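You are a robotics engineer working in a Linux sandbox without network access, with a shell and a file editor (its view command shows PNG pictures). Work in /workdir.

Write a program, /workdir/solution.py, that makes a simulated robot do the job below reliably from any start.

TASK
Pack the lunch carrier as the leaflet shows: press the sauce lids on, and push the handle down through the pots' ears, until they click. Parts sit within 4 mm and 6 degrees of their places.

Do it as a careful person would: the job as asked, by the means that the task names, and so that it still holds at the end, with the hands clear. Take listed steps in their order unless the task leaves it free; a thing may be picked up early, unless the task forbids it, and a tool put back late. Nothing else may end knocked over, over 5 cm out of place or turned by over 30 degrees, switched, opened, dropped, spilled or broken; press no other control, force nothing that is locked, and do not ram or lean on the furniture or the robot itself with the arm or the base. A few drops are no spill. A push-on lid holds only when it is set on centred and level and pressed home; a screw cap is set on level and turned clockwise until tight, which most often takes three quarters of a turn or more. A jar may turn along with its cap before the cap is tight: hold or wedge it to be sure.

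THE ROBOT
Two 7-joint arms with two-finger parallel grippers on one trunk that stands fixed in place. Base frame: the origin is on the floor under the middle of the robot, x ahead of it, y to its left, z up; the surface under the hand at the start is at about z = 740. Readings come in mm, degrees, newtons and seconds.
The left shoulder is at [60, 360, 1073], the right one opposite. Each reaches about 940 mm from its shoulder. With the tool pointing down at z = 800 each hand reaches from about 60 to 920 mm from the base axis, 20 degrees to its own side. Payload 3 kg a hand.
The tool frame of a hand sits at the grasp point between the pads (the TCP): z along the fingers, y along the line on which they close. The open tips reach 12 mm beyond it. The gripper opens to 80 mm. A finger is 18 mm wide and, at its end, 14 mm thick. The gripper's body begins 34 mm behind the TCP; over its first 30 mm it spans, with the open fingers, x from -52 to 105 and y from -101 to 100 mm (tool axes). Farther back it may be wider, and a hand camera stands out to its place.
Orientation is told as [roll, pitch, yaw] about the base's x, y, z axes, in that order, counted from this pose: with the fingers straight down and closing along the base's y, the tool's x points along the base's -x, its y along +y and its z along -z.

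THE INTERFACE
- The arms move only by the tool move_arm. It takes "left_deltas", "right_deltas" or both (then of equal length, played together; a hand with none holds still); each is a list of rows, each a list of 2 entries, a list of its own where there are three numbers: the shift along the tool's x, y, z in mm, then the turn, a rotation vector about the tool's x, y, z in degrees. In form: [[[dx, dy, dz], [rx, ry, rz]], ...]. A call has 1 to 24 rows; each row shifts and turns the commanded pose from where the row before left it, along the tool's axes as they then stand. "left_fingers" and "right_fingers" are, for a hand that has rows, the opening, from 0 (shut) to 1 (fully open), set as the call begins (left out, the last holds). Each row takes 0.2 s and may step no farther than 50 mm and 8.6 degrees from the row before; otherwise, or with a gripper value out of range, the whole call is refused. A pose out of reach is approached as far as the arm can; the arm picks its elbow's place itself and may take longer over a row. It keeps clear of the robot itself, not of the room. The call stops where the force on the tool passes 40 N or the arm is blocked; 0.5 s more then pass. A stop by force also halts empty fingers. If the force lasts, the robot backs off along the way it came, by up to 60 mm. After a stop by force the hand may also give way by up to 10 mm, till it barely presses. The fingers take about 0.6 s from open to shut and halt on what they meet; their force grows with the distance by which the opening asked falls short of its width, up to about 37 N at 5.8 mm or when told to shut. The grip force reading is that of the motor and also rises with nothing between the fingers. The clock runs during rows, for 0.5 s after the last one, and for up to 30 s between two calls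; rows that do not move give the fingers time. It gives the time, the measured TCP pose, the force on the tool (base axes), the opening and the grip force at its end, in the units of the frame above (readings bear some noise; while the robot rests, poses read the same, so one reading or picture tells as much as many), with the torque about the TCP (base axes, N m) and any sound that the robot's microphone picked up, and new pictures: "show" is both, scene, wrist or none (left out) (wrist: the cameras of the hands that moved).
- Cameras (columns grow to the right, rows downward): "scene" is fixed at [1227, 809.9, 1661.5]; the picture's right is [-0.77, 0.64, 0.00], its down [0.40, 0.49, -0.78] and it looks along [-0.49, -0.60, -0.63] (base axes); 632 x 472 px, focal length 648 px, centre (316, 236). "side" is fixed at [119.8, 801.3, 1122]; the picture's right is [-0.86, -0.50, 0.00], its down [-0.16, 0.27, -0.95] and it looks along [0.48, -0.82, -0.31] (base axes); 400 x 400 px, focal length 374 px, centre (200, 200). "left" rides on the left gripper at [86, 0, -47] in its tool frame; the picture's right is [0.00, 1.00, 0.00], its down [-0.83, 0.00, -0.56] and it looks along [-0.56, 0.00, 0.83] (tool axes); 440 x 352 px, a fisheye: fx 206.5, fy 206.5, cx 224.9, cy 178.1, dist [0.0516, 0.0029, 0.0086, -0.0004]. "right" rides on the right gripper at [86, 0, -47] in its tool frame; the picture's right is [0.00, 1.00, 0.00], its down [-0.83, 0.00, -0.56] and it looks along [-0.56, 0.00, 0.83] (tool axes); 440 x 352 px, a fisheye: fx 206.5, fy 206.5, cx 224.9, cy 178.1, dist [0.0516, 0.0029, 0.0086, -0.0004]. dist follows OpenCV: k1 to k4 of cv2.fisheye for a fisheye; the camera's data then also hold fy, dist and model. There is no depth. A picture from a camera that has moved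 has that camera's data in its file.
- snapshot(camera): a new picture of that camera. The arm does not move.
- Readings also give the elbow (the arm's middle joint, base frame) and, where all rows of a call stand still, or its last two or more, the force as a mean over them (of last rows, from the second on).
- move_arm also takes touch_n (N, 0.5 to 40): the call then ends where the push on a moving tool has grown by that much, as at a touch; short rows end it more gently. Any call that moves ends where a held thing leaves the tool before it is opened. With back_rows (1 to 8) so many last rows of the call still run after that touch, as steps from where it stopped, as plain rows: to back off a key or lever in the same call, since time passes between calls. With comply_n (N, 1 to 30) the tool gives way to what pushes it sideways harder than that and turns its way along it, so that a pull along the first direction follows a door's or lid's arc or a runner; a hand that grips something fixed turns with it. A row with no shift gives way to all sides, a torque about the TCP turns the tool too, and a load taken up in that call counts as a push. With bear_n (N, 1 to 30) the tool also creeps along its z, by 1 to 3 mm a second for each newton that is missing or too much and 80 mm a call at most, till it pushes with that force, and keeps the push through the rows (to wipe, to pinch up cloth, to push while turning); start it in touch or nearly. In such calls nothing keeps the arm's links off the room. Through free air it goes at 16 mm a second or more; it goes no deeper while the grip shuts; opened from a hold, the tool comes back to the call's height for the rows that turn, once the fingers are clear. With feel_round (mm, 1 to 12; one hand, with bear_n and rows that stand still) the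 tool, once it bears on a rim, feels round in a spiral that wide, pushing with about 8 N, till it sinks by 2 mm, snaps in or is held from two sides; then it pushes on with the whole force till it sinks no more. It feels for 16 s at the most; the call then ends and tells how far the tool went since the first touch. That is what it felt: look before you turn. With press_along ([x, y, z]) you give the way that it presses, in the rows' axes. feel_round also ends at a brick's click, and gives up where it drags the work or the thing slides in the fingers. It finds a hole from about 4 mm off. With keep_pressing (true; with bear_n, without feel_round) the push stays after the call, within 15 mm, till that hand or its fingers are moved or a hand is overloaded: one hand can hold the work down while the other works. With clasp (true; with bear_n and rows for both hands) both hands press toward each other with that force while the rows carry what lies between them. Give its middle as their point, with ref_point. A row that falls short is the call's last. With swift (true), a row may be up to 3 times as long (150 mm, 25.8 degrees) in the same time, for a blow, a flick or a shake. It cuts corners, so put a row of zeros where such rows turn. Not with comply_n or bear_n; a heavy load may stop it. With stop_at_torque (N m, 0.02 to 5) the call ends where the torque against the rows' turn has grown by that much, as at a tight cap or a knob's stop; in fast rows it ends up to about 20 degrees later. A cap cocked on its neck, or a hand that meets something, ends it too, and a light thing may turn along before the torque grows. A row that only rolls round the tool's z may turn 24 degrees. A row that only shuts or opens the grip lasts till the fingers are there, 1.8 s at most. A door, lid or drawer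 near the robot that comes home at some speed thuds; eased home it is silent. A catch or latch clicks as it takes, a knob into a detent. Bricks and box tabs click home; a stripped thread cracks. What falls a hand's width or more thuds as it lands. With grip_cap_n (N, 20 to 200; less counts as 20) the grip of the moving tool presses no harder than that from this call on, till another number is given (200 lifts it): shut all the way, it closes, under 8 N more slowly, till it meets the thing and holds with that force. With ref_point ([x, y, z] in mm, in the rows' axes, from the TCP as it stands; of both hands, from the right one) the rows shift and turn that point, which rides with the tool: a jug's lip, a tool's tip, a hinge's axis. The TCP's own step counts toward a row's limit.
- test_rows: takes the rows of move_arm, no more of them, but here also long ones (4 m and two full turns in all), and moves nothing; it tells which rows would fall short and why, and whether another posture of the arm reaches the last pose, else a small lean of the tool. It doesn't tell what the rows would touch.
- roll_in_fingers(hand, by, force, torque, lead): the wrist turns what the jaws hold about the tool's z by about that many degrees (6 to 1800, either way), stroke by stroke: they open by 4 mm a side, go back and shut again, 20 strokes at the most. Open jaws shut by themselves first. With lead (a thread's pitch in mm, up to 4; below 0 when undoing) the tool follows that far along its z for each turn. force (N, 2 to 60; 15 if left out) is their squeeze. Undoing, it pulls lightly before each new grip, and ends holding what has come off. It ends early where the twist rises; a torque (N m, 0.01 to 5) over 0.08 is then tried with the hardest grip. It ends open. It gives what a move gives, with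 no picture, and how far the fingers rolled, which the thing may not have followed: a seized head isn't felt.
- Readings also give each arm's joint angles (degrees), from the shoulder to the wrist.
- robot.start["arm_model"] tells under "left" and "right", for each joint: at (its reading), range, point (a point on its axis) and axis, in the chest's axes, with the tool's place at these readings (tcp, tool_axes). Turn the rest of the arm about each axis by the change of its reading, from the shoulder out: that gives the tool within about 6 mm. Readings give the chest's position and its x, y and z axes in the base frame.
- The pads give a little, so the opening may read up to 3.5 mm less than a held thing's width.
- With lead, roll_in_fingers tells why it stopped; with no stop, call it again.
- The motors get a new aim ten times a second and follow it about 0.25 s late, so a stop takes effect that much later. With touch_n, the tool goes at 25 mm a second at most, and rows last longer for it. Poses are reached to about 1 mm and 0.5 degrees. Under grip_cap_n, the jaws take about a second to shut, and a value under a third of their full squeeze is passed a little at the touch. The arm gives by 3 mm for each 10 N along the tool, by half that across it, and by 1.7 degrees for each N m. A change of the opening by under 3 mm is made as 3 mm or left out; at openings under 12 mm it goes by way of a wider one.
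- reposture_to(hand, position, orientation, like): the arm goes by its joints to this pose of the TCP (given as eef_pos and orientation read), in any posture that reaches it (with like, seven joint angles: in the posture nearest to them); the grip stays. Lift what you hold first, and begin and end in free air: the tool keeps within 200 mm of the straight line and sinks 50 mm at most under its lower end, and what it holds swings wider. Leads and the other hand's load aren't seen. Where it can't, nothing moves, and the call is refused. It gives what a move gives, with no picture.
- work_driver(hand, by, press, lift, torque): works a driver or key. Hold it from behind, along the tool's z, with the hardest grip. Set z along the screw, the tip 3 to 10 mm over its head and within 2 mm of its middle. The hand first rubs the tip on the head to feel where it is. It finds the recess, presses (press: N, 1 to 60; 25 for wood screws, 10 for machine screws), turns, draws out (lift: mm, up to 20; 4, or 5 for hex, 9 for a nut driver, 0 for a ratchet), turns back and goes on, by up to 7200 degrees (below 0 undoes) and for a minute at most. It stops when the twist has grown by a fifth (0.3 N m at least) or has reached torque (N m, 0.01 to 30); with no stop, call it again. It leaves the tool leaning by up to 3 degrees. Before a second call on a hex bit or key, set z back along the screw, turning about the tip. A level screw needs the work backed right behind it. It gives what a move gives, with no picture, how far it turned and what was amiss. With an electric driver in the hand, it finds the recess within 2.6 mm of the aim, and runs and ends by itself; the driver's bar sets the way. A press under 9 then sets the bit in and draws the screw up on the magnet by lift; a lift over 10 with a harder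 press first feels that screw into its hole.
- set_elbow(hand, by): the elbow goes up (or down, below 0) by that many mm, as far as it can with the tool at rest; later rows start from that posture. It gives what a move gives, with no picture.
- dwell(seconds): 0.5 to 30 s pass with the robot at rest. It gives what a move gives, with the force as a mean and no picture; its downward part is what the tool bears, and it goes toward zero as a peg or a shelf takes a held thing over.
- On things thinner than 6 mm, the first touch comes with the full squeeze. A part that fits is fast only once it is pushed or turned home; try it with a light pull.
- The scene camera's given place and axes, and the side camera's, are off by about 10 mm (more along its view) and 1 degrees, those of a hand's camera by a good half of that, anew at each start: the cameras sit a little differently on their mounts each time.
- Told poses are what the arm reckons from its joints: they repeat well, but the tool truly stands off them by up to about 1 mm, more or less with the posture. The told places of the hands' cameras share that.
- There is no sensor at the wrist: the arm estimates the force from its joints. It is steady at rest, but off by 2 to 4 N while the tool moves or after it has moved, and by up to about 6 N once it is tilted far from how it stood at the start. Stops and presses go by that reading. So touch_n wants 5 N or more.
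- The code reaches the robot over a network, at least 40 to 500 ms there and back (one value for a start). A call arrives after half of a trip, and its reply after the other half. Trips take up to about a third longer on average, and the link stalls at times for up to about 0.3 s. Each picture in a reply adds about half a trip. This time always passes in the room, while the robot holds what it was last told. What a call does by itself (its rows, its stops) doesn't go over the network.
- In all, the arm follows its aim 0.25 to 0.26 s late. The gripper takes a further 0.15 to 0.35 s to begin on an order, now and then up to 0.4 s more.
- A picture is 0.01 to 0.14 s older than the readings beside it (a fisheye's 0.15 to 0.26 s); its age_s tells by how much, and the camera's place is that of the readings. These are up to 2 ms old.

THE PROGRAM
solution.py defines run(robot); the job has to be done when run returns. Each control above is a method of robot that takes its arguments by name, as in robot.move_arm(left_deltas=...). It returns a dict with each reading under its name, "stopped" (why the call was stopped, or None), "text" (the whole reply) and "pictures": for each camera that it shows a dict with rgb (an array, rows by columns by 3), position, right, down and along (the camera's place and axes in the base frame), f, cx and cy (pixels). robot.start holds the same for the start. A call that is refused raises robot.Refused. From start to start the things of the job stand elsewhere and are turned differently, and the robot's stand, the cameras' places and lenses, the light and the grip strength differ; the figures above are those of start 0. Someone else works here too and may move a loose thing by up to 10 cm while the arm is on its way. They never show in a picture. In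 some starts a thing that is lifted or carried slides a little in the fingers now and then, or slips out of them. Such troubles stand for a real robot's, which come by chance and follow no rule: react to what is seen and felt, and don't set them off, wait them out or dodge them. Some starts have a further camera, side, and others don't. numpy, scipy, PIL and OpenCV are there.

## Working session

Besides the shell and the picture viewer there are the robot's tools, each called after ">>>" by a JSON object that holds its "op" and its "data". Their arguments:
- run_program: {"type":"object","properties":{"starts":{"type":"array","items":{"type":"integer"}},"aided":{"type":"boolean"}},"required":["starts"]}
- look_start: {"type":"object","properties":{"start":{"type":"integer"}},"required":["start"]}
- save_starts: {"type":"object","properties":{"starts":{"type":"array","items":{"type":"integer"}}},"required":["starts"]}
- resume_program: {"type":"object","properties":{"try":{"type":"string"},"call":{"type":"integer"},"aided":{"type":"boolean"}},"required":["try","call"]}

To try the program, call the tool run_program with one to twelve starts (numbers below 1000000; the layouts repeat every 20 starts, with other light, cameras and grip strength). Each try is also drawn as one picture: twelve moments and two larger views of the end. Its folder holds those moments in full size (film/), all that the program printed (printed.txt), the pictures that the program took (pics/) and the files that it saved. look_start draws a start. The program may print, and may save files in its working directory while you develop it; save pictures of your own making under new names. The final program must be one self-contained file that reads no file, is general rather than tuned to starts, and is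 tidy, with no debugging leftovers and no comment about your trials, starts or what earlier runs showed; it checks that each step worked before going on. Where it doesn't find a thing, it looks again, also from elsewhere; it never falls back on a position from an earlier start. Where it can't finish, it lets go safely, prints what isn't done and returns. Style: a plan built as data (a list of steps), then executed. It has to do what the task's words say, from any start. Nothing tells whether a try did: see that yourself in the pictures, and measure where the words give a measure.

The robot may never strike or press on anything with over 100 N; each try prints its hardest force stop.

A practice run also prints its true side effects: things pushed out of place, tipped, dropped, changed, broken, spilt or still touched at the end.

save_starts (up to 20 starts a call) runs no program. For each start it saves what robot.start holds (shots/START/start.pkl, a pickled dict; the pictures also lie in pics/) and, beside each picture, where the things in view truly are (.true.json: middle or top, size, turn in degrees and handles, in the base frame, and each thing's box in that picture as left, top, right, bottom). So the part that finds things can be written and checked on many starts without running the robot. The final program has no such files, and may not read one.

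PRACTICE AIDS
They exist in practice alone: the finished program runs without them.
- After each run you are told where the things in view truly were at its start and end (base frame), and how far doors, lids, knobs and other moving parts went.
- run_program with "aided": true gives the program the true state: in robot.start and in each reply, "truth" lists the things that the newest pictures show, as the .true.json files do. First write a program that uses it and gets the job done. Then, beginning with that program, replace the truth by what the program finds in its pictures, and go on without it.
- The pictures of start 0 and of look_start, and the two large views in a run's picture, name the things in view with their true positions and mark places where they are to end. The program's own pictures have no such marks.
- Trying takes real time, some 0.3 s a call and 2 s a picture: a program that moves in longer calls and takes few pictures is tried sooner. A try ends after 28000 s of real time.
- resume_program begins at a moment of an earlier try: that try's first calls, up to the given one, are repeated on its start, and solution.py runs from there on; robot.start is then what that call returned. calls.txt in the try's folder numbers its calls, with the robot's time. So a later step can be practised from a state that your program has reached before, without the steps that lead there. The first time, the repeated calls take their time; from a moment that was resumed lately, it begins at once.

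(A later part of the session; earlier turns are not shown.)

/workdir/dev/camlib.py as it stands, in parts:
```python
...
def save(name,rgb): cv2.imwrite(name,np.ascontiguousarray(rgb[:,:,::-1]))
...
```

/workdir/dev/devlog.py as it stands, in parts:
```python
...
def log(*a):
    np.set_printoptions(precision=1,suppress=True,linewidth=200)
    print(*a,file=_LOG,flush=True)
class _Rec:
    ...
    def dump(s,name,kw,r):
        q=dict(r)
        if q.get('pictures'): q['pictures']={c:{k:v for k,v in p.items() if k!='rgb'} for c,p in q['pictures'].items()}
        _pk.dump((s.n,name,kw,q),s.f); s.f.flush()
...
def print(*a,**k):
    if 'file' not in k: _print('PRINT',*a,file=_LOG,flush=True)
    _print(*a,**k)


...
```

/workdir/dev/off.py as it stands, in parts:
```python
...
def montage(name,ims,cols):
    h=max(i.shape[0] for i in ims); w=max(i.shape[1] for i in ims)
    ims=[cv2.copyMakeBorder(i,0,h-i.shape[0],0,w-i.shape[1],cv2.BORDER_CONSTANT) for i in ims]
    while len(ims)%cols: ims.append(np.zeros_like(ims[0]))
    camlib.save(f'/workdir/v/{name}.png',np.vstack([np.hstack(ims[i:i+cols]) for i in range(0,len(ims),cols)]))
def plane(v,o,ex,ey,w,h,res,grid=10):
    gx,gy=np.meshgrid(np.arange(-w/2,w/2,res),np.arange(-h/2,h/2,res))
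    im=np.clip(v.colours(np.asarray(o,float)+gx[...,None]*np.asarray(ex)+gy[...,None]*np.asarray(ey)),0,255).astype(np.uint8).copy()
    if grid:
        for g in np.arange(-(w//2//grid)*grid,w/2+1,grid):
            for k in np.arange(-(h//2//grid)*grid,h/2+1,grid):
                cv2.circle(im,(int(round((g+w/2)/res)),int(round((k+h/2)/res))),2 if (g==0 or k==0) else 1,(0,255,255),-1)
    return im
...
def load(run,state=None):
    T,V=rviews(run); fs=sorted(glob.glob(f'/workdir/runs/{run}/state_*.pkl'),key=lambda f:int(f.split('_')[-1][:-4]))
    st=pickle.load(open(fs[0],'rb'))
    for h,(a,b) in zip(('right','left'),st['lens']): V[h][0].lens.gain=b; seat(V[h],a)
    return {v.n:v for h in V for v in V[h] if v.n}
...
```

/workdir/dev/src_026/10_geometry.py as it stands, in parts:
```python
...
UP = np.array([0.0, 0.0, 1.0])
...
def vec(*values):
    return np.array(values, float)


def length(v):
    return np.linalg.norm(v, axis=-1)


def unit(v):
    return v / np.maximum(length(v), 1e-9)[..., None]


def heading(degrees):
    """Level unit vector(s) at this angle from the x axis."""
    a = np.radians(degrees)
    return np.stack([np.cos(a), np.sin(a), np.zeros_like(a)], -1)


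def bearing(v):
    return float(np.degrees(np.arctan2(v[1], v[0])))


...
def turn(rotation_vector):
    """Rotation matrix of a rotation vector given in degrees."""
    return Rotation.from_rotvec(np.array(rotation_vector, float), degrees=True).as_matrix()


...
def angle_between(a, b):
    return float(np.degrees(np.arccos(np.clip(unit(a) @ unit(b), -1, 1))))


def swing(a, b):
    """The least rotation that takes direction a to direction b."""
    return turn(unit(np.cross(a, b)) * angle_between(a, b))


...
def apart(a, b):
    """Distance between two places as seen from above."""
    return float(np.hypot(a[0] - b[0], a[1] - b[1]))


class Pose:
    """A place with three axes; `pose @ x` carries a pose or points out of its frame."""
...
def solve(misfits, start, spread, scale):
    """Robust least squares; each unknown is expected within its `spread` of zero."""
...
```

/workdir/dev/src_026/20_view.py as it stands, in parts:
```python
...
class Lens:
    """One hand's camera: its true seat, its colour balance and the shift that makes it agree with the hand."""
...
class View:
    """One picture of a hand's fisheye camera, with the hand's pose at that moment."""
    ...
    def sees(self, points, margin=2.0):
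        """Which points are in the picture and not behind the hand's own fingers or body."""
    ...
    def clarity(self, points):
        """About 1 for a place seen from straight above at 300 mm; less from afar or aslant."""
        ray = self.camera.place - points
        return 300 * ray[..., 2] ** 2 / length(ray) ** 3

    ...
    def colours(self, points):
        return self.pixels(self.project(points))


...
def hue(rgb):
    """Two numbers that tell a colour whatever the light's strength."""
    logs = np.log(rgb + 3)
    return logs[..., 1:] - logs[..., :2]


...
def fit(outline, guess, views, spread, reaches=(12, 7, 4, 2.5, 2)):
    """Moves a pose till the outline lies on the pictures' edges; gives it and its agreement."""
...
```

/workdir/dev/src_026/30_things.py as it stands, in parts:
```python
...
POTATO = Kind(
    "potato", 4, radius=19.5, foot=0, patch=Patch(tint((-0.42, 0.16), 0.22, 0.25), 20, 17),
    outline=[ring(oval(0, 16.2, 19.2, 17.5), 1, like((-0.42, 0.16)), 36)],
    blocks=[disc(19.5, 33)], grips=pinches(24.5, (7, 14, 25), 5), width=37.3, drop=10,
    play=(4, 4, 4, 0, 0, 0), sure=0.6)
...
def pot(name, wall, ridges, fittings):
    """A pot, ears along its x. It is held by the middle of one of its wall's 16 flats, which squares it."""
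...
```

```bash
cd /workdir/dev; cat rec.py; cat > x_pv.py <<'E'
from off import *
ims=[]
for run,tilt in (('027_start713',130),('027_start709',162),('027_start700',180),('027_start704',0)):
    V=load(run); c=[]
    for n,v in V.items():
        for t in v.truth or []:
            if 'potato' in t['name'] and t['tilt']==tilt and t['centre'][2]<766 and v.sees(vec(*t['centre'])):
                c.append((length(vec(*t['centre'])-v.camera.place),n,t))
    c.sort(key=lambda x:x[0])
    for d,n,t in c[:1]+c[1:12:3][:3]:
        v=V[n]; C=vec(*t['centre']); g=unit(C-v.camera.place); ex=unit(np.cross(g,UP)); ey=np.cross(g,ex)
        im=plane(v,C,ex,ey,56,56,0.2,0); im=np.clip(im*1.5,0,255).astype(np.uint8); cv2.putText(im,f'{tilt} #{n} d{d:.0f}',(3,14),0,.5,(255,255,0),1); ims.append(im)
montage('a',ims,4)
E
python3 x_pv.py
```

```text
import glob, pickle, re, cv2, numpy as np
def load(run):
    run=glob.glob(f'/workdir/runs/*{run}')[-1] if not run.startswith('/') else run
    out=[]; f=open(run+'/replies.pkl','rb')
    while True:
        try: out.append(pickle.load(f))
        except EOFError: break
    files={c:sorted(glob.glob(f'{run}/pics/*_{c}.png'),key=lambda p:int(p.split('/')[-1].split('_')[0])) for c in ('left','right','scene','side')}
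    tags={}; tag=None
    for l in open(run+'/log.txt'):
        if l.startswith('TAG'): tag=l[4:].strip()
        m=re.match(r'\s+#(\d+)',l)
        if m: tags[int(m.group(1))]=tag
    for n,name,kw,r in out:
        r['tag']=tags.get(n); r['n']=n
        for c,p in (r.get('pictures') or {}).items():
            if files[c] and not (n==0 and not files[c][0].split('/')[-1].startswith('000')):
                p['file']=files[c].pop(0); p['rgb']=cv2.imread(p['file'])[:,:,::-1].copy()
    return out
```

View /workdir/v/a.png

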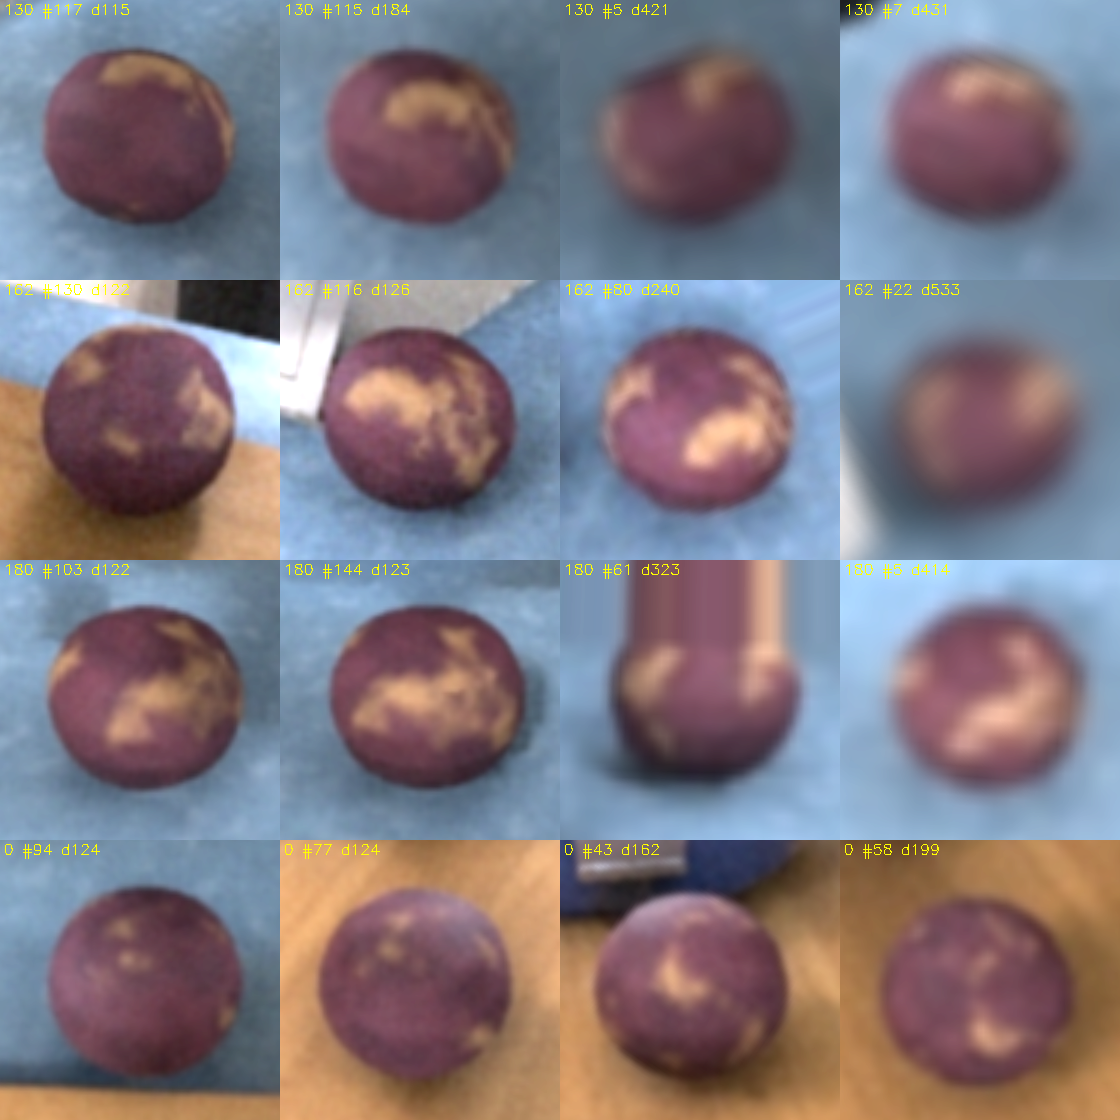

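View /workdir/v/leaf.png

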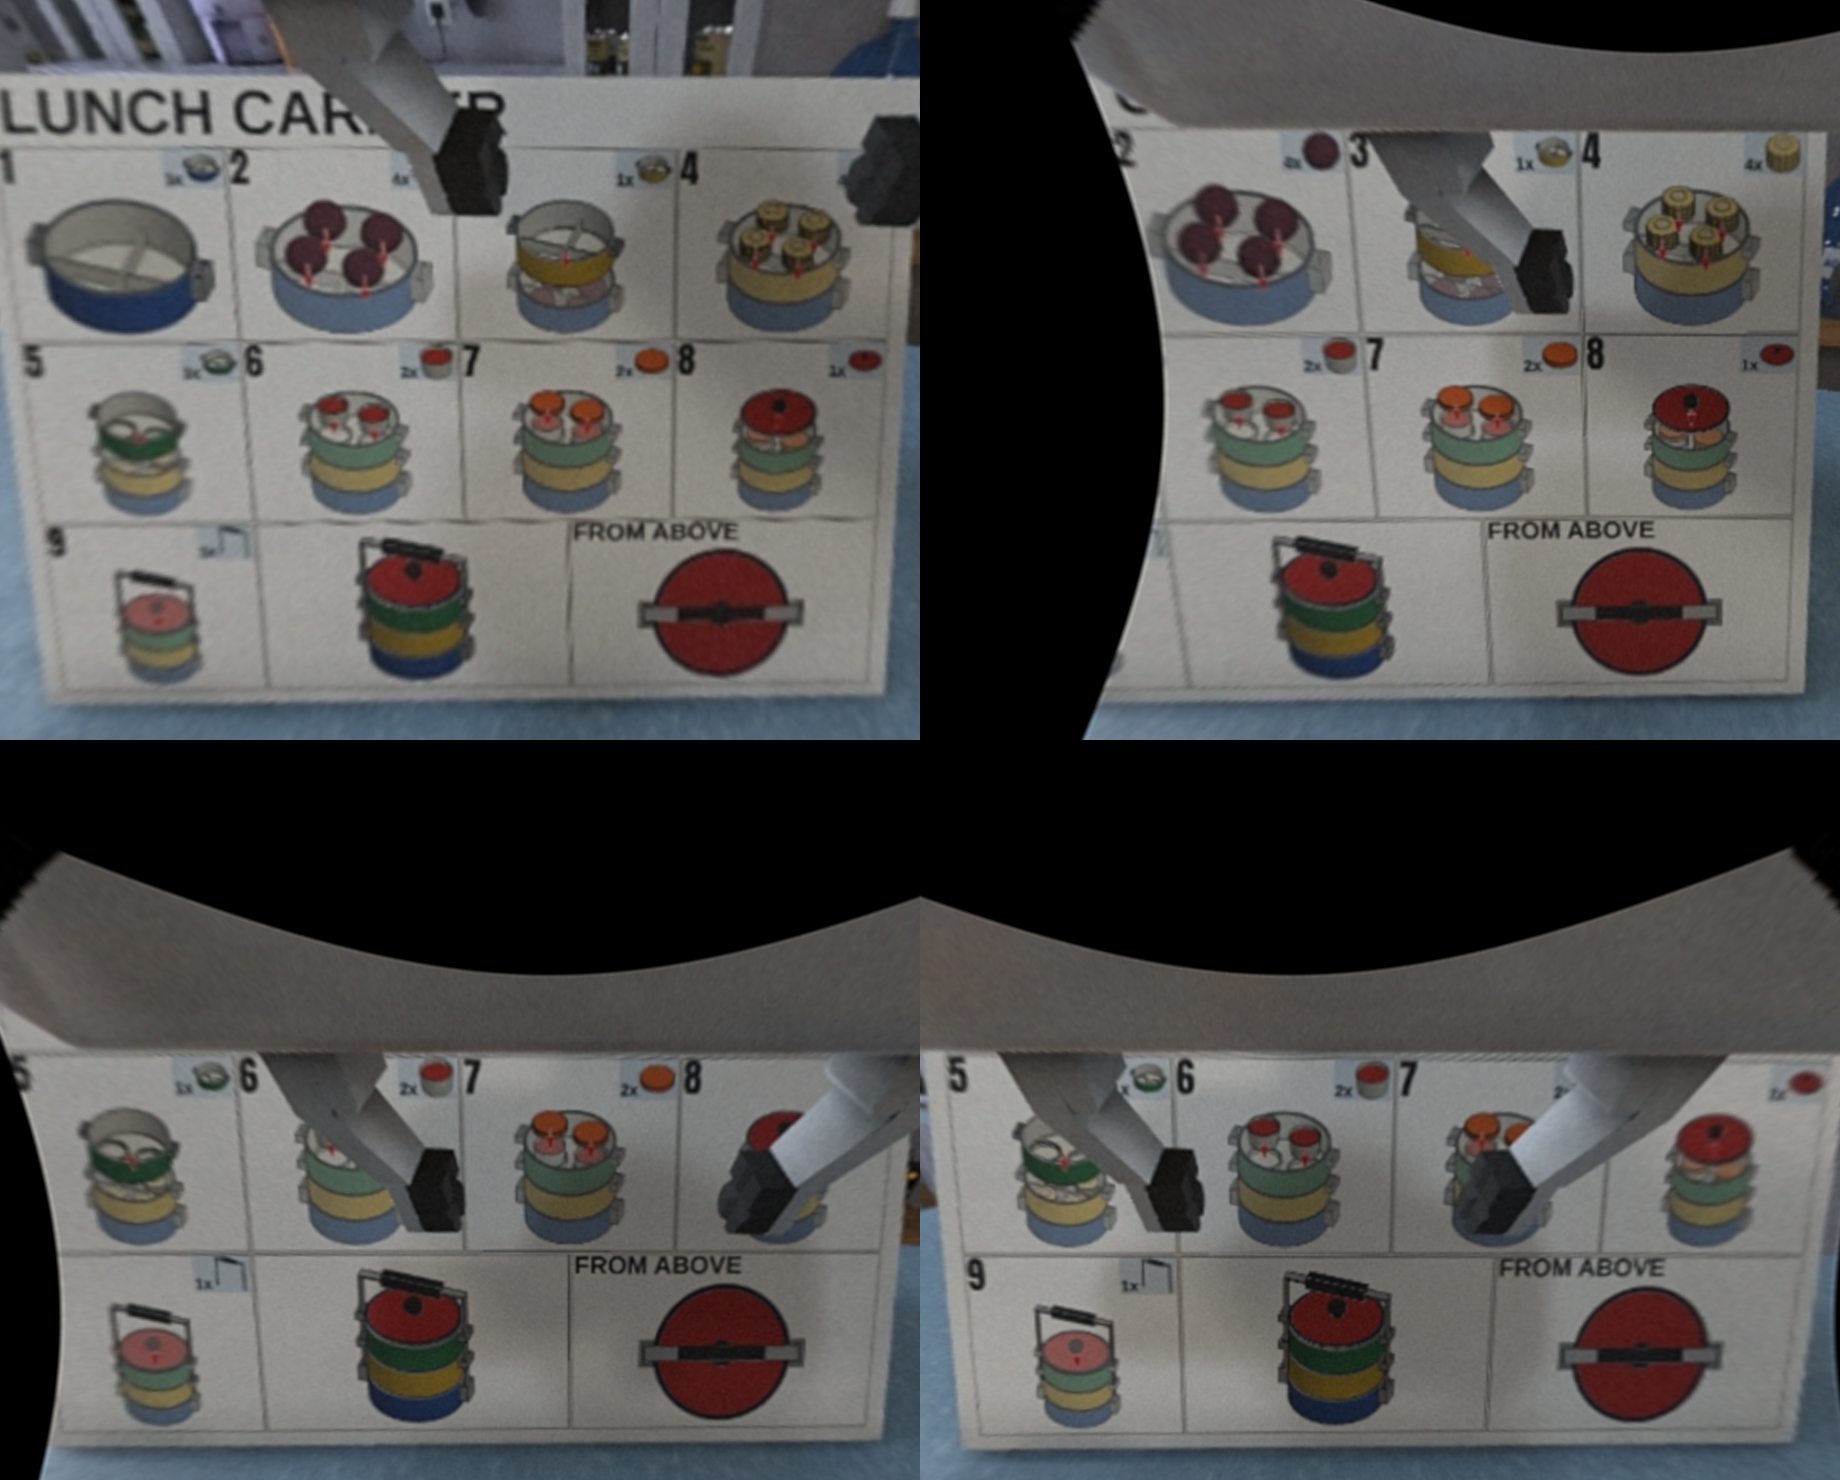

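```bash
cd /workdir/dev; cat > p_get.py <<'E'
# collects close views of loose potatoes, with their true tilt and yaw
from off import *
out=[]
for run in sorted(glob.glob('/workdir/runs/02[2-7]_*')):
    run=run.split('/')[-1]
    try: V=load(run)
    except Exception as e: print(run,e); continue
    ns=sorted(V)
    for a,b in zip(ns,ns[1:]):
        v,w=V[a],V[b]
        if b-a<=3 and v.tag==w.tag and v.tag.startswith('take') and 'potato' in v.tag and v.truth and abs(v.hand_pose.place[2]-w.hand_pose.place[2]-92)<12:
            T=[t for t in w.truth if 'potato' in t['name']]
            t=min(T,key=lambda t:apart(t['centre'],w.hand_pose@vec(0,0,48)))
            if apart(t['centre'],w.hand_pose@vec(0,0,48))>15 or t['centre'][2]>768: continue
            floor=748 if t['centre'][2]>762 else 740
            pose,ag=fit(POTATO.outline,Pose((*t['centre'][:2],floor)),[v,w],(8,8,.5,0,0,0))
            for u in (v,w): u.rgb=u.rgb.astype(np.float16)
            out.append(dict(run=run,n=b,t=t,place=pose.place,ag=ag,views=[dict(u.__dict__,truth=None,told=None,lens=u.lens.gain,camera=(u.camera.place,u.camera.axes),hand_pose=(u.hand_pose.place,u.hand_pose.axes)) for u in (v,w)]))
pickle.dump(out,open('/tmp/pot.pkl','wb'))
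import collections; print(len(out),collections.Counter(o['t']['tilt'] for o in out))
E
time python3 p_get.py
```

```text
259 Counter({0: 226, 180: 10, 162: 9, 130: 7, 2: 3, 100: 1, 86: 1, 46: 1, 64: 1})
real	0m53.740s
user	0m47.407s
sys	0m3.913s
```

```bash
cd /workdir/dev; cat > p_lib.py <<'E'
from off import *
def samples():
    D=pickle.load(open('/tmp/pot.pkl','rb'))
    for o in D:
        vs=[]
        for d in o['views']:
            v=View.__new__(View); v.__dict__.update(d); v.rgb=v.rgb.astype(np.float32); v.lens=Lens(); v.lens.gain=d['lens']; v.camera=Pose(*d['camera']); v.hand_pose=Pose(*d['hand_pose']); vs.append(v)
        o['views']=vs
    return D
def lonlat(w,h):
    lon,lat=np.meshgrid((np.arange(w)+.5)*360/w,90-(np.arange(h)+.5)*180/h)
    return heading(lon)*np.cos(np.radians(lat))[...,None]+UP*np.sin(np.radians(lat))[...,None]
def unwrap(o,R,dirs,shape=(19.2,19.2,17.0)):
    c=o['place']+16.4*UP; P=c+(dirs*shape)@R.T; acc=0; W=0
    for v in o['views']:
        face=(unit(v.camera.place-P)*(dirs@R.T)).sum(-1)
        w=np.clip((face-.3)/.4,0,1)*v.sees(P)*(120/length(v.camera.place-c))**2
        acc=acc+v.colours(P)*w[...,None]; W=W+w
    return acc/np.maximum(W,1e-6)[...,None],W
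E
cat > p_map.py <<'E'
from p_lib import *
D=samples(); dirs=lonlat(180,90); ims=[]
for tilt,flip in ((0,0),(180,180)):
    acc=0;W=0
    for o in D:
        if o['t']['tilt']==tilt and o['ag']>.6:
            R=turn(UP*o['t']['yaw'])@turn((flip,0,0)); rgb,w=unwrap(o,R,dirs); acc=acc+rgb*w[...,None]; W=W+w
    im=np.clip(1.7*acc/np.maximum(W,1e-6)[...,None],0,255).astype(np.uint8); ims.append(cv2.resize(im,None,fx=4,fy=4,interpolation=cv2.INTER_CUBIC))
montage('a',ims,1)
E
python3 p_map.py
```

```text
(no output)
```

View /workdir/v/a.png

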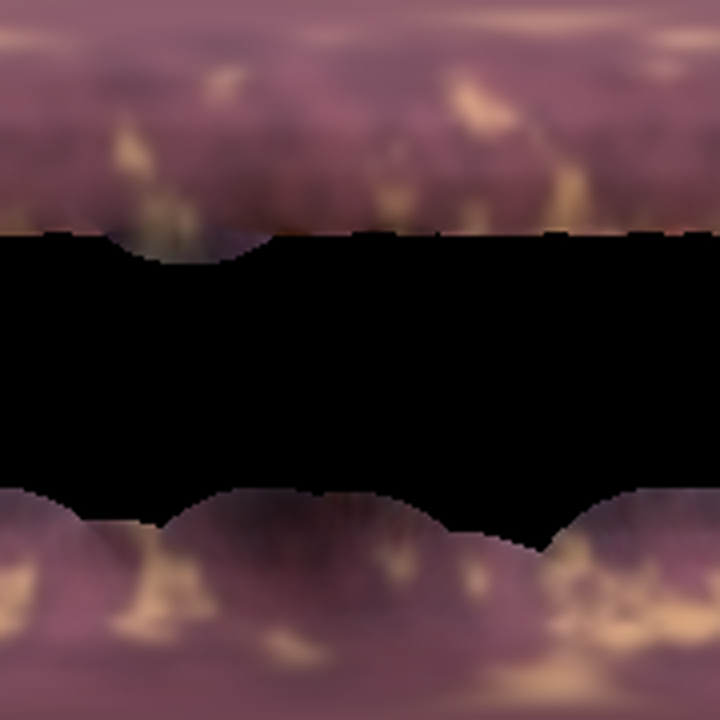

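```bash
cd /workdir/dev; cat > p_fit.py <<'E'
from p_lib import *
from scipy.optimize import least_squares
D=samples()
def sphere(n):
    z=1-(2*np.arange(n)+1)/n
    return heading(137.508*np.arange(n))*np.sqrt(1-z*z)[:,None]+UP*z[:,None]
def tan(rgb): return -hue(rgb)[...,1]
dirs=sphere(4000); acc=0;W=0
for o in D:
    if o['t']['tilt'] in(0,180) and o['ag']>.6:
        R=turn(UP*o['t']['yaw'])@turn((o['t']['tilt'],0,0)); rgb,w=unwrap(o,R,dirs); w=w**2*(1 if o['t']['tilt']==0 else 10)
        f=tan(rgb+1); f=f-np.percentile(f[w>.1],30)
        acc=acc+f*w; W=W+w
M=acc/np.maximum(W,1e-9); ok=W>.05; print(ok.mean(),np.percentile(M[ok],[5,50,95,100]))
def model(x,d):
    x=x.reshape(-1,4); c=heading(x[:,0])*np.cos(np.radians(x[:,1]))[:,None]+UP*np.sin(np.radians(x[:,1]))[:,None]
    return np.exp((d@c.T-1)/np.radians(x[:,2])**2)@x[:,3]
x=np.zeros(0)
for k in range(20):
    r=(M-(model(x,dirs) if k else 0))*ok; K=np.exp((dirs@dirs.T-1)/.012); i=(K@r).argmax(); d=dirs[i]
    x=np.append(x,[bearing(d)%360,np.degrees(np.arcsin(d[2])),7,r[i]])
    x=least_squares(lambda x:(model(x,dirs)-M)[ok],x,max_nfev=15).x
    print(k+1,round(float(np.corrcoef(model(x,dirs)[ok],M[ok])[0,1]),3),end='; ')
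    if k+1 in (12,15,18,20): np.save(f'/tmp/skin{k+1}.npy',x.reshape(-1,4))
print(); print(np.load('/tmp/skin18.npy').round(2))
E
time python3 p_fit.py
```

```text
1.0 [-0.01  0.02  0.32  0.43]
1 0.464; 2 0.652; 3 0.695; 4 0.737; 5 0.787; 6 0.812; 7 0.855; 8 0.872; 9 0.896; 10 0.909; 11 0.923; 12 0.93; 13 0.944; 14 0.951; 15 0.953; 16 0.958; 17 0.962; 18 0.966; 19 0.968; 20 0.969; 
[[292.68 -46.14  11.93   0.28]
 [ 83.52 -17.24  10.14   0.42]
 [ 66.11  13.02   8.32   0.4 ]
 [232.6   42.35   6.52   0.25]
 [ -7.5  -40.84   8.49   0.39]
 [198.24  -9.04   8.74   0.31]
 [283.95  -9.05  11.32   0.42]
 [145.49 -54.21   7.35   0.31]
 [274.16 -72.33   7.82   0.39]
 [238.07 -17.55   7.37   0.27]
 [346.08  68.88   9.5    0.19]
 [111.56  48.33   6.23   0.23]
 [  8.17 -23.03   8.12   0.39]
 [ 73.82 -40.27   8.18   0.36]
 [245.67  30.47   8.77   0.29]
 [322.   -34.97  13.02   0.36]
 [261.15  79.24   5.99   0.21]
 [101.23 -32.3    7.25   0.25]]
real	0m10.805s
user	0m17.339s
sys	0m1.813s
```

```bash
cd /workdir/dev; cat > p_test.py <<'E'
from p_lib import *
D=samples()
def sphere(n):
    z=1-(2*np.arange(n)+1)/n
    return heading(137.508*np.arange(n))*np.sqrt(1-z*z)[:,None]+UP*z[:,None]
def model(x,d):
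    c=heading(x[:,0])*np.cos(np.radians(x[:,1]))[:,None]+UP*np.sin(np.radians(x[:,1]))[:,None]
    return np.exp((d@c.T-1)/np.radians(x[:,2])**2)@x[:,3]
X=np.load(f'/tmp/skin{sys.argv[1]}.npy'); WAYS=sphere(700)
FR=np.array([swing(UP,w) for w in WAYS])
MOD=np.array([model(X,WAYS@turn(UP*y)) for y in range(0,360,5)]).T
N=np.einsum('aij,nj->ani',FR,WAYS)
def lie(o):
    P=o['place']+16.4*UP+18.2*WAYS; acc=0;W=1e-9
    for v in o['views']:
        face=(unit(v.camera.place-P)*WAYS).sum(-1)
        w=np.clip(face-.35,0,.35)*v.sees(P)*v.clarity(P)
        acc=acc+w*-hue(v.colours(P))[:,1]; W=W+w
    f=acc/W; W=W/W.sum(); f=np.clip(f-W@f,-1,.4); f-=W@f
    return f,W
from scipy.spatial import cKDTree
IDX=cKDTree(WAYS).query(N)[1]
def lie2(o):
    P=o['place']+16.4*UP+np.einsum('aij,nj->ani',FR,WAYS*(19.2,19.2,17)); acc=0;W=1e-9
    for v in o['views']:
        face=(unit(v.camera.place-P)*N).sum(-1)
        w=np.clip(face-.35,0,.35)*v.clarity(o['place'])*v.sees(P)
        acc=acc+w*-hue(v.colours(P))[...,1]; W=W+w
    f=acc/W; W=W/W.sum(1,keepdims=True); f-=(W*f).sum(1,keepdims=True)
    return ((W*f)@MOD)/np.sqrt((W*f*f).sum(1,keepdims=True)*(W@MOD**2-(W@MOD)**2)+1e-9)
res=[]
t0=time.time()
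for o in D:
    S=lie2(o).max(1); a=S.argmax(); t=angle_between(WAYS[a],UP); far=S[WAYS@WAYS[a]<np.cos(np.radians(25))].max()
    res.append((o['t']['tilt'],t,S[a],far,S[:4].max(),o['ag']))
    if o['t']['tilt']>5 or t>10 or S[a]-far<.1: print(o['run'],o['n'],'true',o['t']['tilt'],f'est {t:.0f} score {S[a]:.2f} next {far:.2f} level {S[:4].max():.2f} ag {o["ag"]:.2f}')
r=np.array(res); u=r[r[:,0]<5]; print('upright tilt',np.percentile(u[:,1],[50,90,99]),'score',np.percentile(u[:,2],[1,10,50]),'next',np.percentile(u[:,3],[50,90,99]),(time.time()-t0)/len(D))
E
python3 p_test.py 18
```

```text
022_start301 43 true 0 est 3 score 0.79 next 0.70 level 0.79 ag 0.92
022_start301 77 true 0 est 3 score 0.76 next 0.68 level 0.76 ag 0.94
022_start301 94 true 180 est 177 score 0.95 next 0.79 level 0.37 ag 0.91
022_start308 43 true 0 est 36 score 0.64 next 0.60 level 0.48 ag 0.91
022_start308 117 true 0 est 127 score 0.65 next 0.62 level 0.52 ag 0.92
022_start310 119 true 0 est 3 score 0.81 next 0.75 level 0.81 ag 0.87
022_start311 104 true 180 est 177 score 0.95 next 0.77 level 0.45 ag 0.93
022_start313 43 true 0 est 3 score 0.78 next 0.69 level 0.78 ag 0.91
022_start313 94 true 130 est 131 score 0.95 next 0.79 level 0.41 ag 0.77
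022_start314 77 true 0 est 3 score 0.84 next 0.76 level 0.84 ag 0.85
022_start315 94 true 0 est 3 score 0.80 next 0.71 level 0.80 ag 0.92
023_start400 94 true 180 est 177 score 0.95 next 0.77 level 0.39 ag 0.95
023_start405 43 true 0 est 5 score 0.75 next 0.67 level 0.75 ag 0.91
023_start405 60 true 0 est 3 score 0.76 next 0.67 level 0.76 ag 0.93
023_start405 94 true 0 est 3 score 0.81 next 0.72 level 0.81 ag 0.91
023_start407 85 true 0 est 3 score 0.81 next 0.73 level 0.81 ag 0.91
023_start407 119 true 2 est 3 score 0.82 next 0.74 level 0.82 ag 0.88
023_start409 94 true 162 est 160 score 0.94 next 0.74 level 0.34 ag 0.84
023_start409 108 true 162 est 160 score 0.87 next 0.71 level 0.36 ag 0.88
023_start412 94 true 0 est 3 score 0.77 next 0.72 level 0.77 ag 0.96
023_start413 94 true 130 est 131 score 0.96 next 0.80 level 0.39 ag 0.72
023_start414 77 true 0 est 3 score 0.84 next 0.75 level 0.84 ag 0.92
023_start416 68 true 100 est 104 score 0.94 next 0.76 level 0.43 ag 0.69
023_start416 183 true 86 est 88 score 0.89 next 0.64 level 0.28 ag 0.55
023_start417 95 true 0 est 5 score 0.81 next 0.71 level 0.81 ag 0.89
023_start418 78 true 130 est 128 score 0.89 next 0.63 level 0.34 ag 0.75
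025_start500 94 true 180 est 177 score 0.92 next 0.78 level 0.43 ag 0.93
025_start501 77 true 0 est 3 score 0.79 next 0.73 level 0.79 ag 0.94
025_start501 94 true 180 est 177 score 0.94 next 0.77 level 0.38 ag 0.91
025_start502 43 true 0 est 3 score 0.83 next 0.74 level 0.83 ag 0.92
025_start506 43 true 0 est 3 score 0.83 next 0.74 level 0.83 ag 0.94
025_start508 43 true 0 est 3 score 0.59 next 0.58 level 0.59 ag 0.93
025_start508 94 true 0 est 127 score 0.69 next 0.61 level 0.61 ag 0.95
025_start509 110 true 0 est 5 score 0.77 next 0.69 level 0.77 ag 0.88
025_start509 127 true 162 est 160 score 0.94 next 0.77 level 0.35 ag 0.86
025_start509 141 true 162 est 160 score 0.87 next 0.71 level 0.31 ag 0.89
025_start514 77 true 0 est 3 score 0.84 next 0.77 level 0.84 ag 0.90
025_start516 94 true 0 est 3 score 0.81 next 0.74 level 0.81 ag 0.93
026_start601 43 true 0 est 3 score 0.72 next 0.70 level 0.72 ag 0.93
026_start601 60 true 0 est 5 score 0.73 next 0.71 level 0.73 ag 0.92
026_start601 117 true 180 est 177 score 0.87 next 0.68 level 0.52 ag 0.91
026_start605 77 true 0 est 3 score 0.79 next 0.70 level 0.79 ag 0.90
026_start607 77 true 0 est 5 score 0.78 next 0.72 level 0.78 ag 0.96
026_start607 101 true 162 est 160 score 0.93 next 0.79 level 0.40 ag 0.90
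026_start607 162 true 46 est 46 score 0.82 next 0.64 level 0.59 ag 0.70
026_start608 43 true 0 est 3 score 0.65 next 0.60 level 0.65 ag 0.91
026_start608 117 true 0 est 3 score 0.67 next 0.66 level 0.67 ag 0.92
026_start611 157 true 180 est 177 score 0.94 next 0.76 level 0.45 ag 0.92
026_start613 85 true 162 est 160 score 0.89 next 0.72 level 0.51 ag 0.73
026_start613 129 true 162 est 160 score 0.91 next 0.72 level 0.50 ag 0.73
026_start613 188 true 130 est 131 score 0.97 next 0.80 level 0.40 ag 0.74
026_start617 112 true 64 est 66 score 0.87 next 0.69 level 0.40 ag 0.75
026_start618 113 true 130 est 128 score 0.87 next 0.61 level 0.36 ag 0.74
027_start700 78 true 0 est 3 score 0.78 next 0.69 level 0.78 ag 0.90
027_start700 103 true 180 est 177 score 0.95 next 0.77 level 0.37 ag 0.92
027_start700 144 true 180 est 177 score 0.94 next 0.73 level 0.36 ag 0.93
027_start700 161 true 130 est 129 score 0.90 next 0.72 level 0.47 ag 0.70
027_start702 107 true 0 est 38 score 0.78 next 0.77 level 0.77 ag 0.95
027_start707 77 true 0 est 3 score 0.78 next 0.75 level 0.78 ag 0.94
027_start708 43 true 0 est 117 score 0.61 next 0.57 level 0.57 ag 0.91
027_start708 94 true 0 est 3 score 0.56 next 0.54 level 0.56 ag 0.91
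027_start709 99 true 0 est 3 score 0.85 next 0.77 level 0.85 ag 0.88
027_start709 116 true 162 est 160 score 0.94 next 0.72 level 0.34 ag 0.83
027_start709 130 true 162 est 160 score 0.89 next 0.74 level 0.33 ag 0.88
027_start711 94 true 180 est 177 score 0.89 next 0.73 level 0.38 ag 0.91
027_start713 117 true 130 est 131 score 0.96 next 0.80 level 0.39 ag 0.71
027_start719 43 true 0 est 3 score 0.82 next 0.72 level 0.82 ag 0.94
027_start719 147 true 0 est 5 score 0.63 next 0.63 level 0.63 ag 0.92
upright tilt [ 3.06  5.31 95.19] score [0.61 0.77 0.84] next [0.69 0.74 0.77] 0.3769517184224368
```

```bash
cd /workdir/dev; sed -i 's/^def tan(rgb): return .*/def tan(rgb): return np.arctan2(rgb[...,1]-rgb[...,2],np.maximum(rgb[...,0]-rgb[...,1],5))/; s/x,\[bearing(d)%360/x,[bearing(d)%360/' p_fit.py; python3 p_fit.py | tail -20 | head -3; python3 - <<'E'
s=open('/workdir/dev/p_test.py').read()
s=s.replace("acc=acc+w*-hue(v.colours(P))[...,1]; W=W+w\n    f=acc/W; W=W/W.sum(1","rgb=v.colours(P); acc=acc+w*np.arctan2(rgb[...,1]-rgb[...,2],np.maximum(rgb[...,0]-rgb[...,1],5)); W=W+w\n    f=acc/W; W=W/W.sum(1")
s=s.replace("if o['t']['tilt']>5 or t>10 or S[a]-far<.1:","if (5<o['t']['tilt']<125) or abs(t-o['t']['tilt'])>6 or S[a]-far<.04:")
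s+="\nk=r[r[:,0]>5]; print('tilted: score',np.percentile(k[:,2],[0,50]),'lead over level',np.percentile(k[:,2]-k[:,4],[0,50]),'lead over next',np.percentile(k[:,2]-k[:,3],[0,50]),'| upright worst',(u[:,2]-u[:,4]).max())\n"
open('/workdir/dev/p_test.py','w').write(s)
E
python3 p_test.py 18 > /tmp/o1 & python3 p_test.py 15 > /tmp/o2; wait; cat /tmp/o1; tail -2 /tmp/o2
```

```text
1.0 [-0.04  0.04  0.69  0.97]
1 0.487; 2 0.662; 3 0.707; 4 0.747; 5 0.799; 6 0.842; 7 0.859; 8 0.884; 9 0.897; 10 0.91; 11 0.919; 12 0.924; 13 0.941; 14 0.948; 15 0.952; 16 0.958; 17 0.962; 18 0.964; 19 0.967; 20 0.968; 
[[292.65 -45.58  11.73   0.62]
022_start301 43 true 0 est 8 score 0.73 next 0.69 level 0.73 ag 0.92
022_start308 43 true 0 est 29 score 0.57 next 0.56 level 0.48 ag 0.91
022_start308 117 true 0 est 33 score 0.61 next 0.61 level 0.52 ag 0.92
022_start313 43 true 0 est 8 score 0.73 next 0.69 level 0.73 ag 0.91
023_start416 68 true 100 est 104 score 0.93 next 0.75 level 0.45 ag 0.69
023_start416 183 true 86 est 88 score 0.78 next 0.66 level 0.27 ag 0.55
025_start508 43 true 0 est 3 score 0.57 next 0.56 level 0.57 ag 0.93
025_start508 94 true 0 est 127 score 0.63 next 0.62 level 0.56 ag 0.95
025_start509 110 true 0 est 5 score 0.73 next 0.71 level 0.73 ag 0.88
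025_start519 94 true 0 est 7 score 0.83 next 0.64 level 0.83 ag 0.92
026_start607 43 true 0 est 3 score 0.72 next 0.69 level 0.72 ag 0.89
026_start607 162 true 46 est 46 score 0.82 next 0.63 level 0.58 ag 0.70
026_start608 43 true 0 est 3 score 0.62 next 0.58 level 0.62 ag 0.91
026_start608 117 true 0 est 3 score 0.62 next 0.62 level 0.62 ag 0.92
026_start617 87 true 0 est 3 score 0.84 next 0.81 level 0.84 ag 0.88
026_start617 112 true 64 est 66 score 0.86 next 0.73 level 0.47 ag 0.75
026_start619 114 true 0 est 7 score 0.83 next 0.64 level 0.83 ag 0.90
027_start702 107 true 0 est 5 score 0.75 next 0.75 level 0.75 ag 0.95
027_start707 77 true 0 est 3 score 0.69 next 0.67 level 0.69 ag 0.94
027_start708 43 true 0 est 117 score 0.57 next 0.52 level 0.52 ag 0.91
027_start708 94 true 0 est 16 score 0.54 next 0.52 level 0.49 ag 0.91
027_start709 99 true 0 est 3 score 0.82 next 0.79 level 0.82 ag 0.88
027_start719 43 true 0 est 3 score 0.71 next 0.68 level 0.71 ag 0.94
027_start719 60 true 0 est 5 score 0.72 next 0.68 level 0.72 ag 0.92
027_start719 130 true 0 est 7 score 0.82 next 0.66 level 0.82 ag 0.89
027_start719 147 true 0 est 67 score 0.68 next 0.60 level 0.50 ag 0.92
upright tilt [ 3.06  5.31 57.17] score [0.57 0.72 0.82] next [0.68 0.74 0.79] 0.4142894192552014
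tilted: score [0.78 0.93] lead over level [0.24 0.51] lead over next [0.12 0.19] | upright worst 0.17757439119843565
upright tilt [  3.06   5.31 114.61] score [0.59 0.71 0.81] next [0.68 0.75 0.79] 0.4132284400085685
tilted: score [0.76 0.91] lead over level [0.25 0.49] lead over next [0.1  0.17] | upright worst 0.1675096731799693
```

```bash
cd /workdir/dev; sed -i 's/^def tan(rgb): return .*/def tan(rgb): return -hue(rgb)[...,1]/' p_fit.py; python3 p_fit.py >/dev/null; cat > p_test2.py <<'E'
from p_lib import *
from scipy.spatial import cKDTree
D=samples()
def sphere(n):
    z=1-(2*np.arange(n)+1)/n
    return heading(137.508*np.arange(n))*np.sqrt(1-z*z)[:,None]+UP*z[:,None]
def model(x,d):
    c=heading(x[:,0])*np.cos(np.radians(x[:,1]))[:,None]+UP*np.sin(np.radians(x[:,1]))[:,None]
    return np.exp((d@c.T-1)/np.radians(x[:,2])**2)@x[:,3]
WAYS=sphere(700); FR=np.array([swing(UP,w) for w in WAYS]); N=np.einsum('aij,nj->ani',FR,WAYS)
MODS={k:np.array([model(np.load(f'/tmp/skin{k}.npy'),WAYS@turn(UP*y)) for y in range(0,360,5)]).T for k in (15,18)}
def ncc(f,W,MOD):
    f=f-(W*f).sum(1,keepdims=True)
    return (((W*f)@MOD)/np.sqrt((W*f*f).sum(1,keepdims=True)*(W@MOD**2-(W@MOD)**2)+1e-9)).max(1)
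res={}
for o in D[int(sys.argv[1])::2]:
    P=o['place']+16.4*UP+np.einsum('aij,nj->ani',FR,WAYS*(19.2,19.2,17)); acc=0;W=1e-9
    for v in o['views']:
        face=(unit(v.camera.place-P)*N).sum(-1)
        w=np.clip(face-.35,0,.35)*v.clarity(o['place'])*v.sees(P)
        acc=acc+w[...,None]*v.colours(P); W=W+w
    rgb=acc/W[...,None]+1e-3; W=W/W.sum(1,keepdims=True); f=-hue(rgb)[...,1]
    m=(W*f).sum(1,keepdims=True); A=np.concatenate([N,np.ones(N.shape[:2]+(1,))],-1)
    co=np.linalg.solve(np.einsum('an,ani,anj->aij',W,A,A),np.einsum('an,ani,an->ai',W,A,f)[...,None])[...,0]; flat=f-np.einsum('ani,ai->an',A,co)
    gb=rgb[...,1]-rgb[...,2]; rb=rgb[...,0]-rgb[...,2]
    F={'hue':f,'rect':np.maximum(f-m,0),'gb':gb,'gbrect':np.maximum(gb-(W*gb).sum(1,keepdims=True),0),'abs':np.clip(f+.1,0,1),'g-b.7':np.log(rgb[...,1]+3)-.7*np.log(rgb[...,2]+3)}
    for name,g in F.items():
      for k,MOD in MODS.items():
        S=ncc(g,W,MOD); a=S.argmax(); far=S[WAYS@WAYS[a]<np.cos(np.radians(25))].max()
        res.setdefault((name,k),[]).append((o['t']['tilt'],angle_between(WAYS[a],UP),S[a],far,S[:4].max()))
pickle.dump(res,open(f'/tmp/res{sys.argv[1]}.pkl','wb'))
E
export OMP_NUM_THREADS=1; python3 p_test2.py 0 & python3 p_test2.py 1; wait; python3 - <<'E'
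import pickle,numpy as np
np.set_printoptions(precision=2,suppress=True)
a,b=(pickle.load(open(f'/tmp/res{i}.pkl','rb')) for i in (0,1))
for key in a:
    r=np.array(a[key]+b[key]); u=r[r[:,0]<5]; k=r[r[:,0]>5]
    print(key,'up: wrong',(u[:,1]>12).sum(),'worst lead',(u[:,2]-u[:,4]).max().round(2),'level',np.percentile(u[:,4],[0,10,50]),'| tilted: err',np.abs(k[:,0]-k[:,1]).max().round(),'score',k[:,2].min().round(2),'lead',(k[:,2]-k[:,4]).min().round(2),'next',(k[:,2]-k[:,3]).min().round(2))
E
```

```text
('hue', 15) up: wrong 14 worst lead 0.18 level [0.46 0.72 0.8 ] | tilted: err 4.0 score 0.81 lead 0.21 next 0.12
('hue', 18) up: wrong 5 worst lead 0.16 level [0.47 0.77 0.84] | tilted: err 4.0 score 0.82 lead 0.23 next 0.14
('rect', 15) up: wrong 11 worst lead 0.22 level [0.46 0.73 0.81] | tilted: err 4.0 score 0.81 lead 0.21 next 0.09
('rect', 18) up: wrong 6 worst lead 0.23 level [0.45 0.8  0.85] | tilted: err 4.0 score 0.84 lead 0.24 next 0.08
('gb', 15) up: wrong 36 worst lead 0.27 level [0.36 0.61 0.76] | tilted: err 4.0 score 0.8 lead 0.18 next 0.08
('gb', 18) up: wrong 15 worst lead 0.18 level [0.44 0.67 0.81] | tilted: err 4.0 score 0.82 lead 0.19 next 0.08
('gbrect', 15) up: wrong 31 worst lead 0.15 level [0.48 0.67 0.79] | tilted: err 4.0 score 0.78 lead 0.14 next 0.05
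('gbrect', 18) up: wrong 14 worst lead 0.12 level [0.52 0.73 0.83] | tilted: err 4.0 score 0.81 lead 0.22 next 0.06
('abs', 15) up: wrong 14 worst lead 0.23 level [0.46 0.68 0.79] | tilted: err 4.0 score 0.74 lead 0.16 next 0.05
('abs', 18) up: wrong 6 worst lead 0.24 level [0.45 0.75 0.83] | tilted: err 4.0 score 0.77 lead 0.21 next 0.09
('g-b.7', 15) up: wrong 90 worst lead 0.32 level [0.42 0.58 0.7 ] | tilted: err 6.0 score 0.69 lead 0.21 next 0.05
('g-b.7', 18) up: wrong 66 worst lead 0.33 level [0.45 0.62 0.73] | tilted: err 6.0 score 0.71 lead 0.23 next 0.06
```

```bash
cd /workdir/dev; cat > p_show.py <<'E'
from p_lib import *
D=samples(); ims=[]
for run,n in (('027_start708',43),('027_start708',94),('022_start308',43),('027_start719',147),('027_start704',43)):
    o=[o for o in D if o['run']==run and o['n']==n][0]
    for v in o['views']:
        C=o['place']+16.4*UP; g=unit(C-v.camera.place); ex=unit(np.cross(g,UP)); ey=np.cross(g,ex)
        im=plane(v,C,ex,ey,50,50,0.3,0); ims.append(np.clip(im*1.5,0,255).astype(np.uint8))
montage('a',ims[::2]+ims[1::2],5)
E
python3 p_show.py
```

```text
(no output)
```

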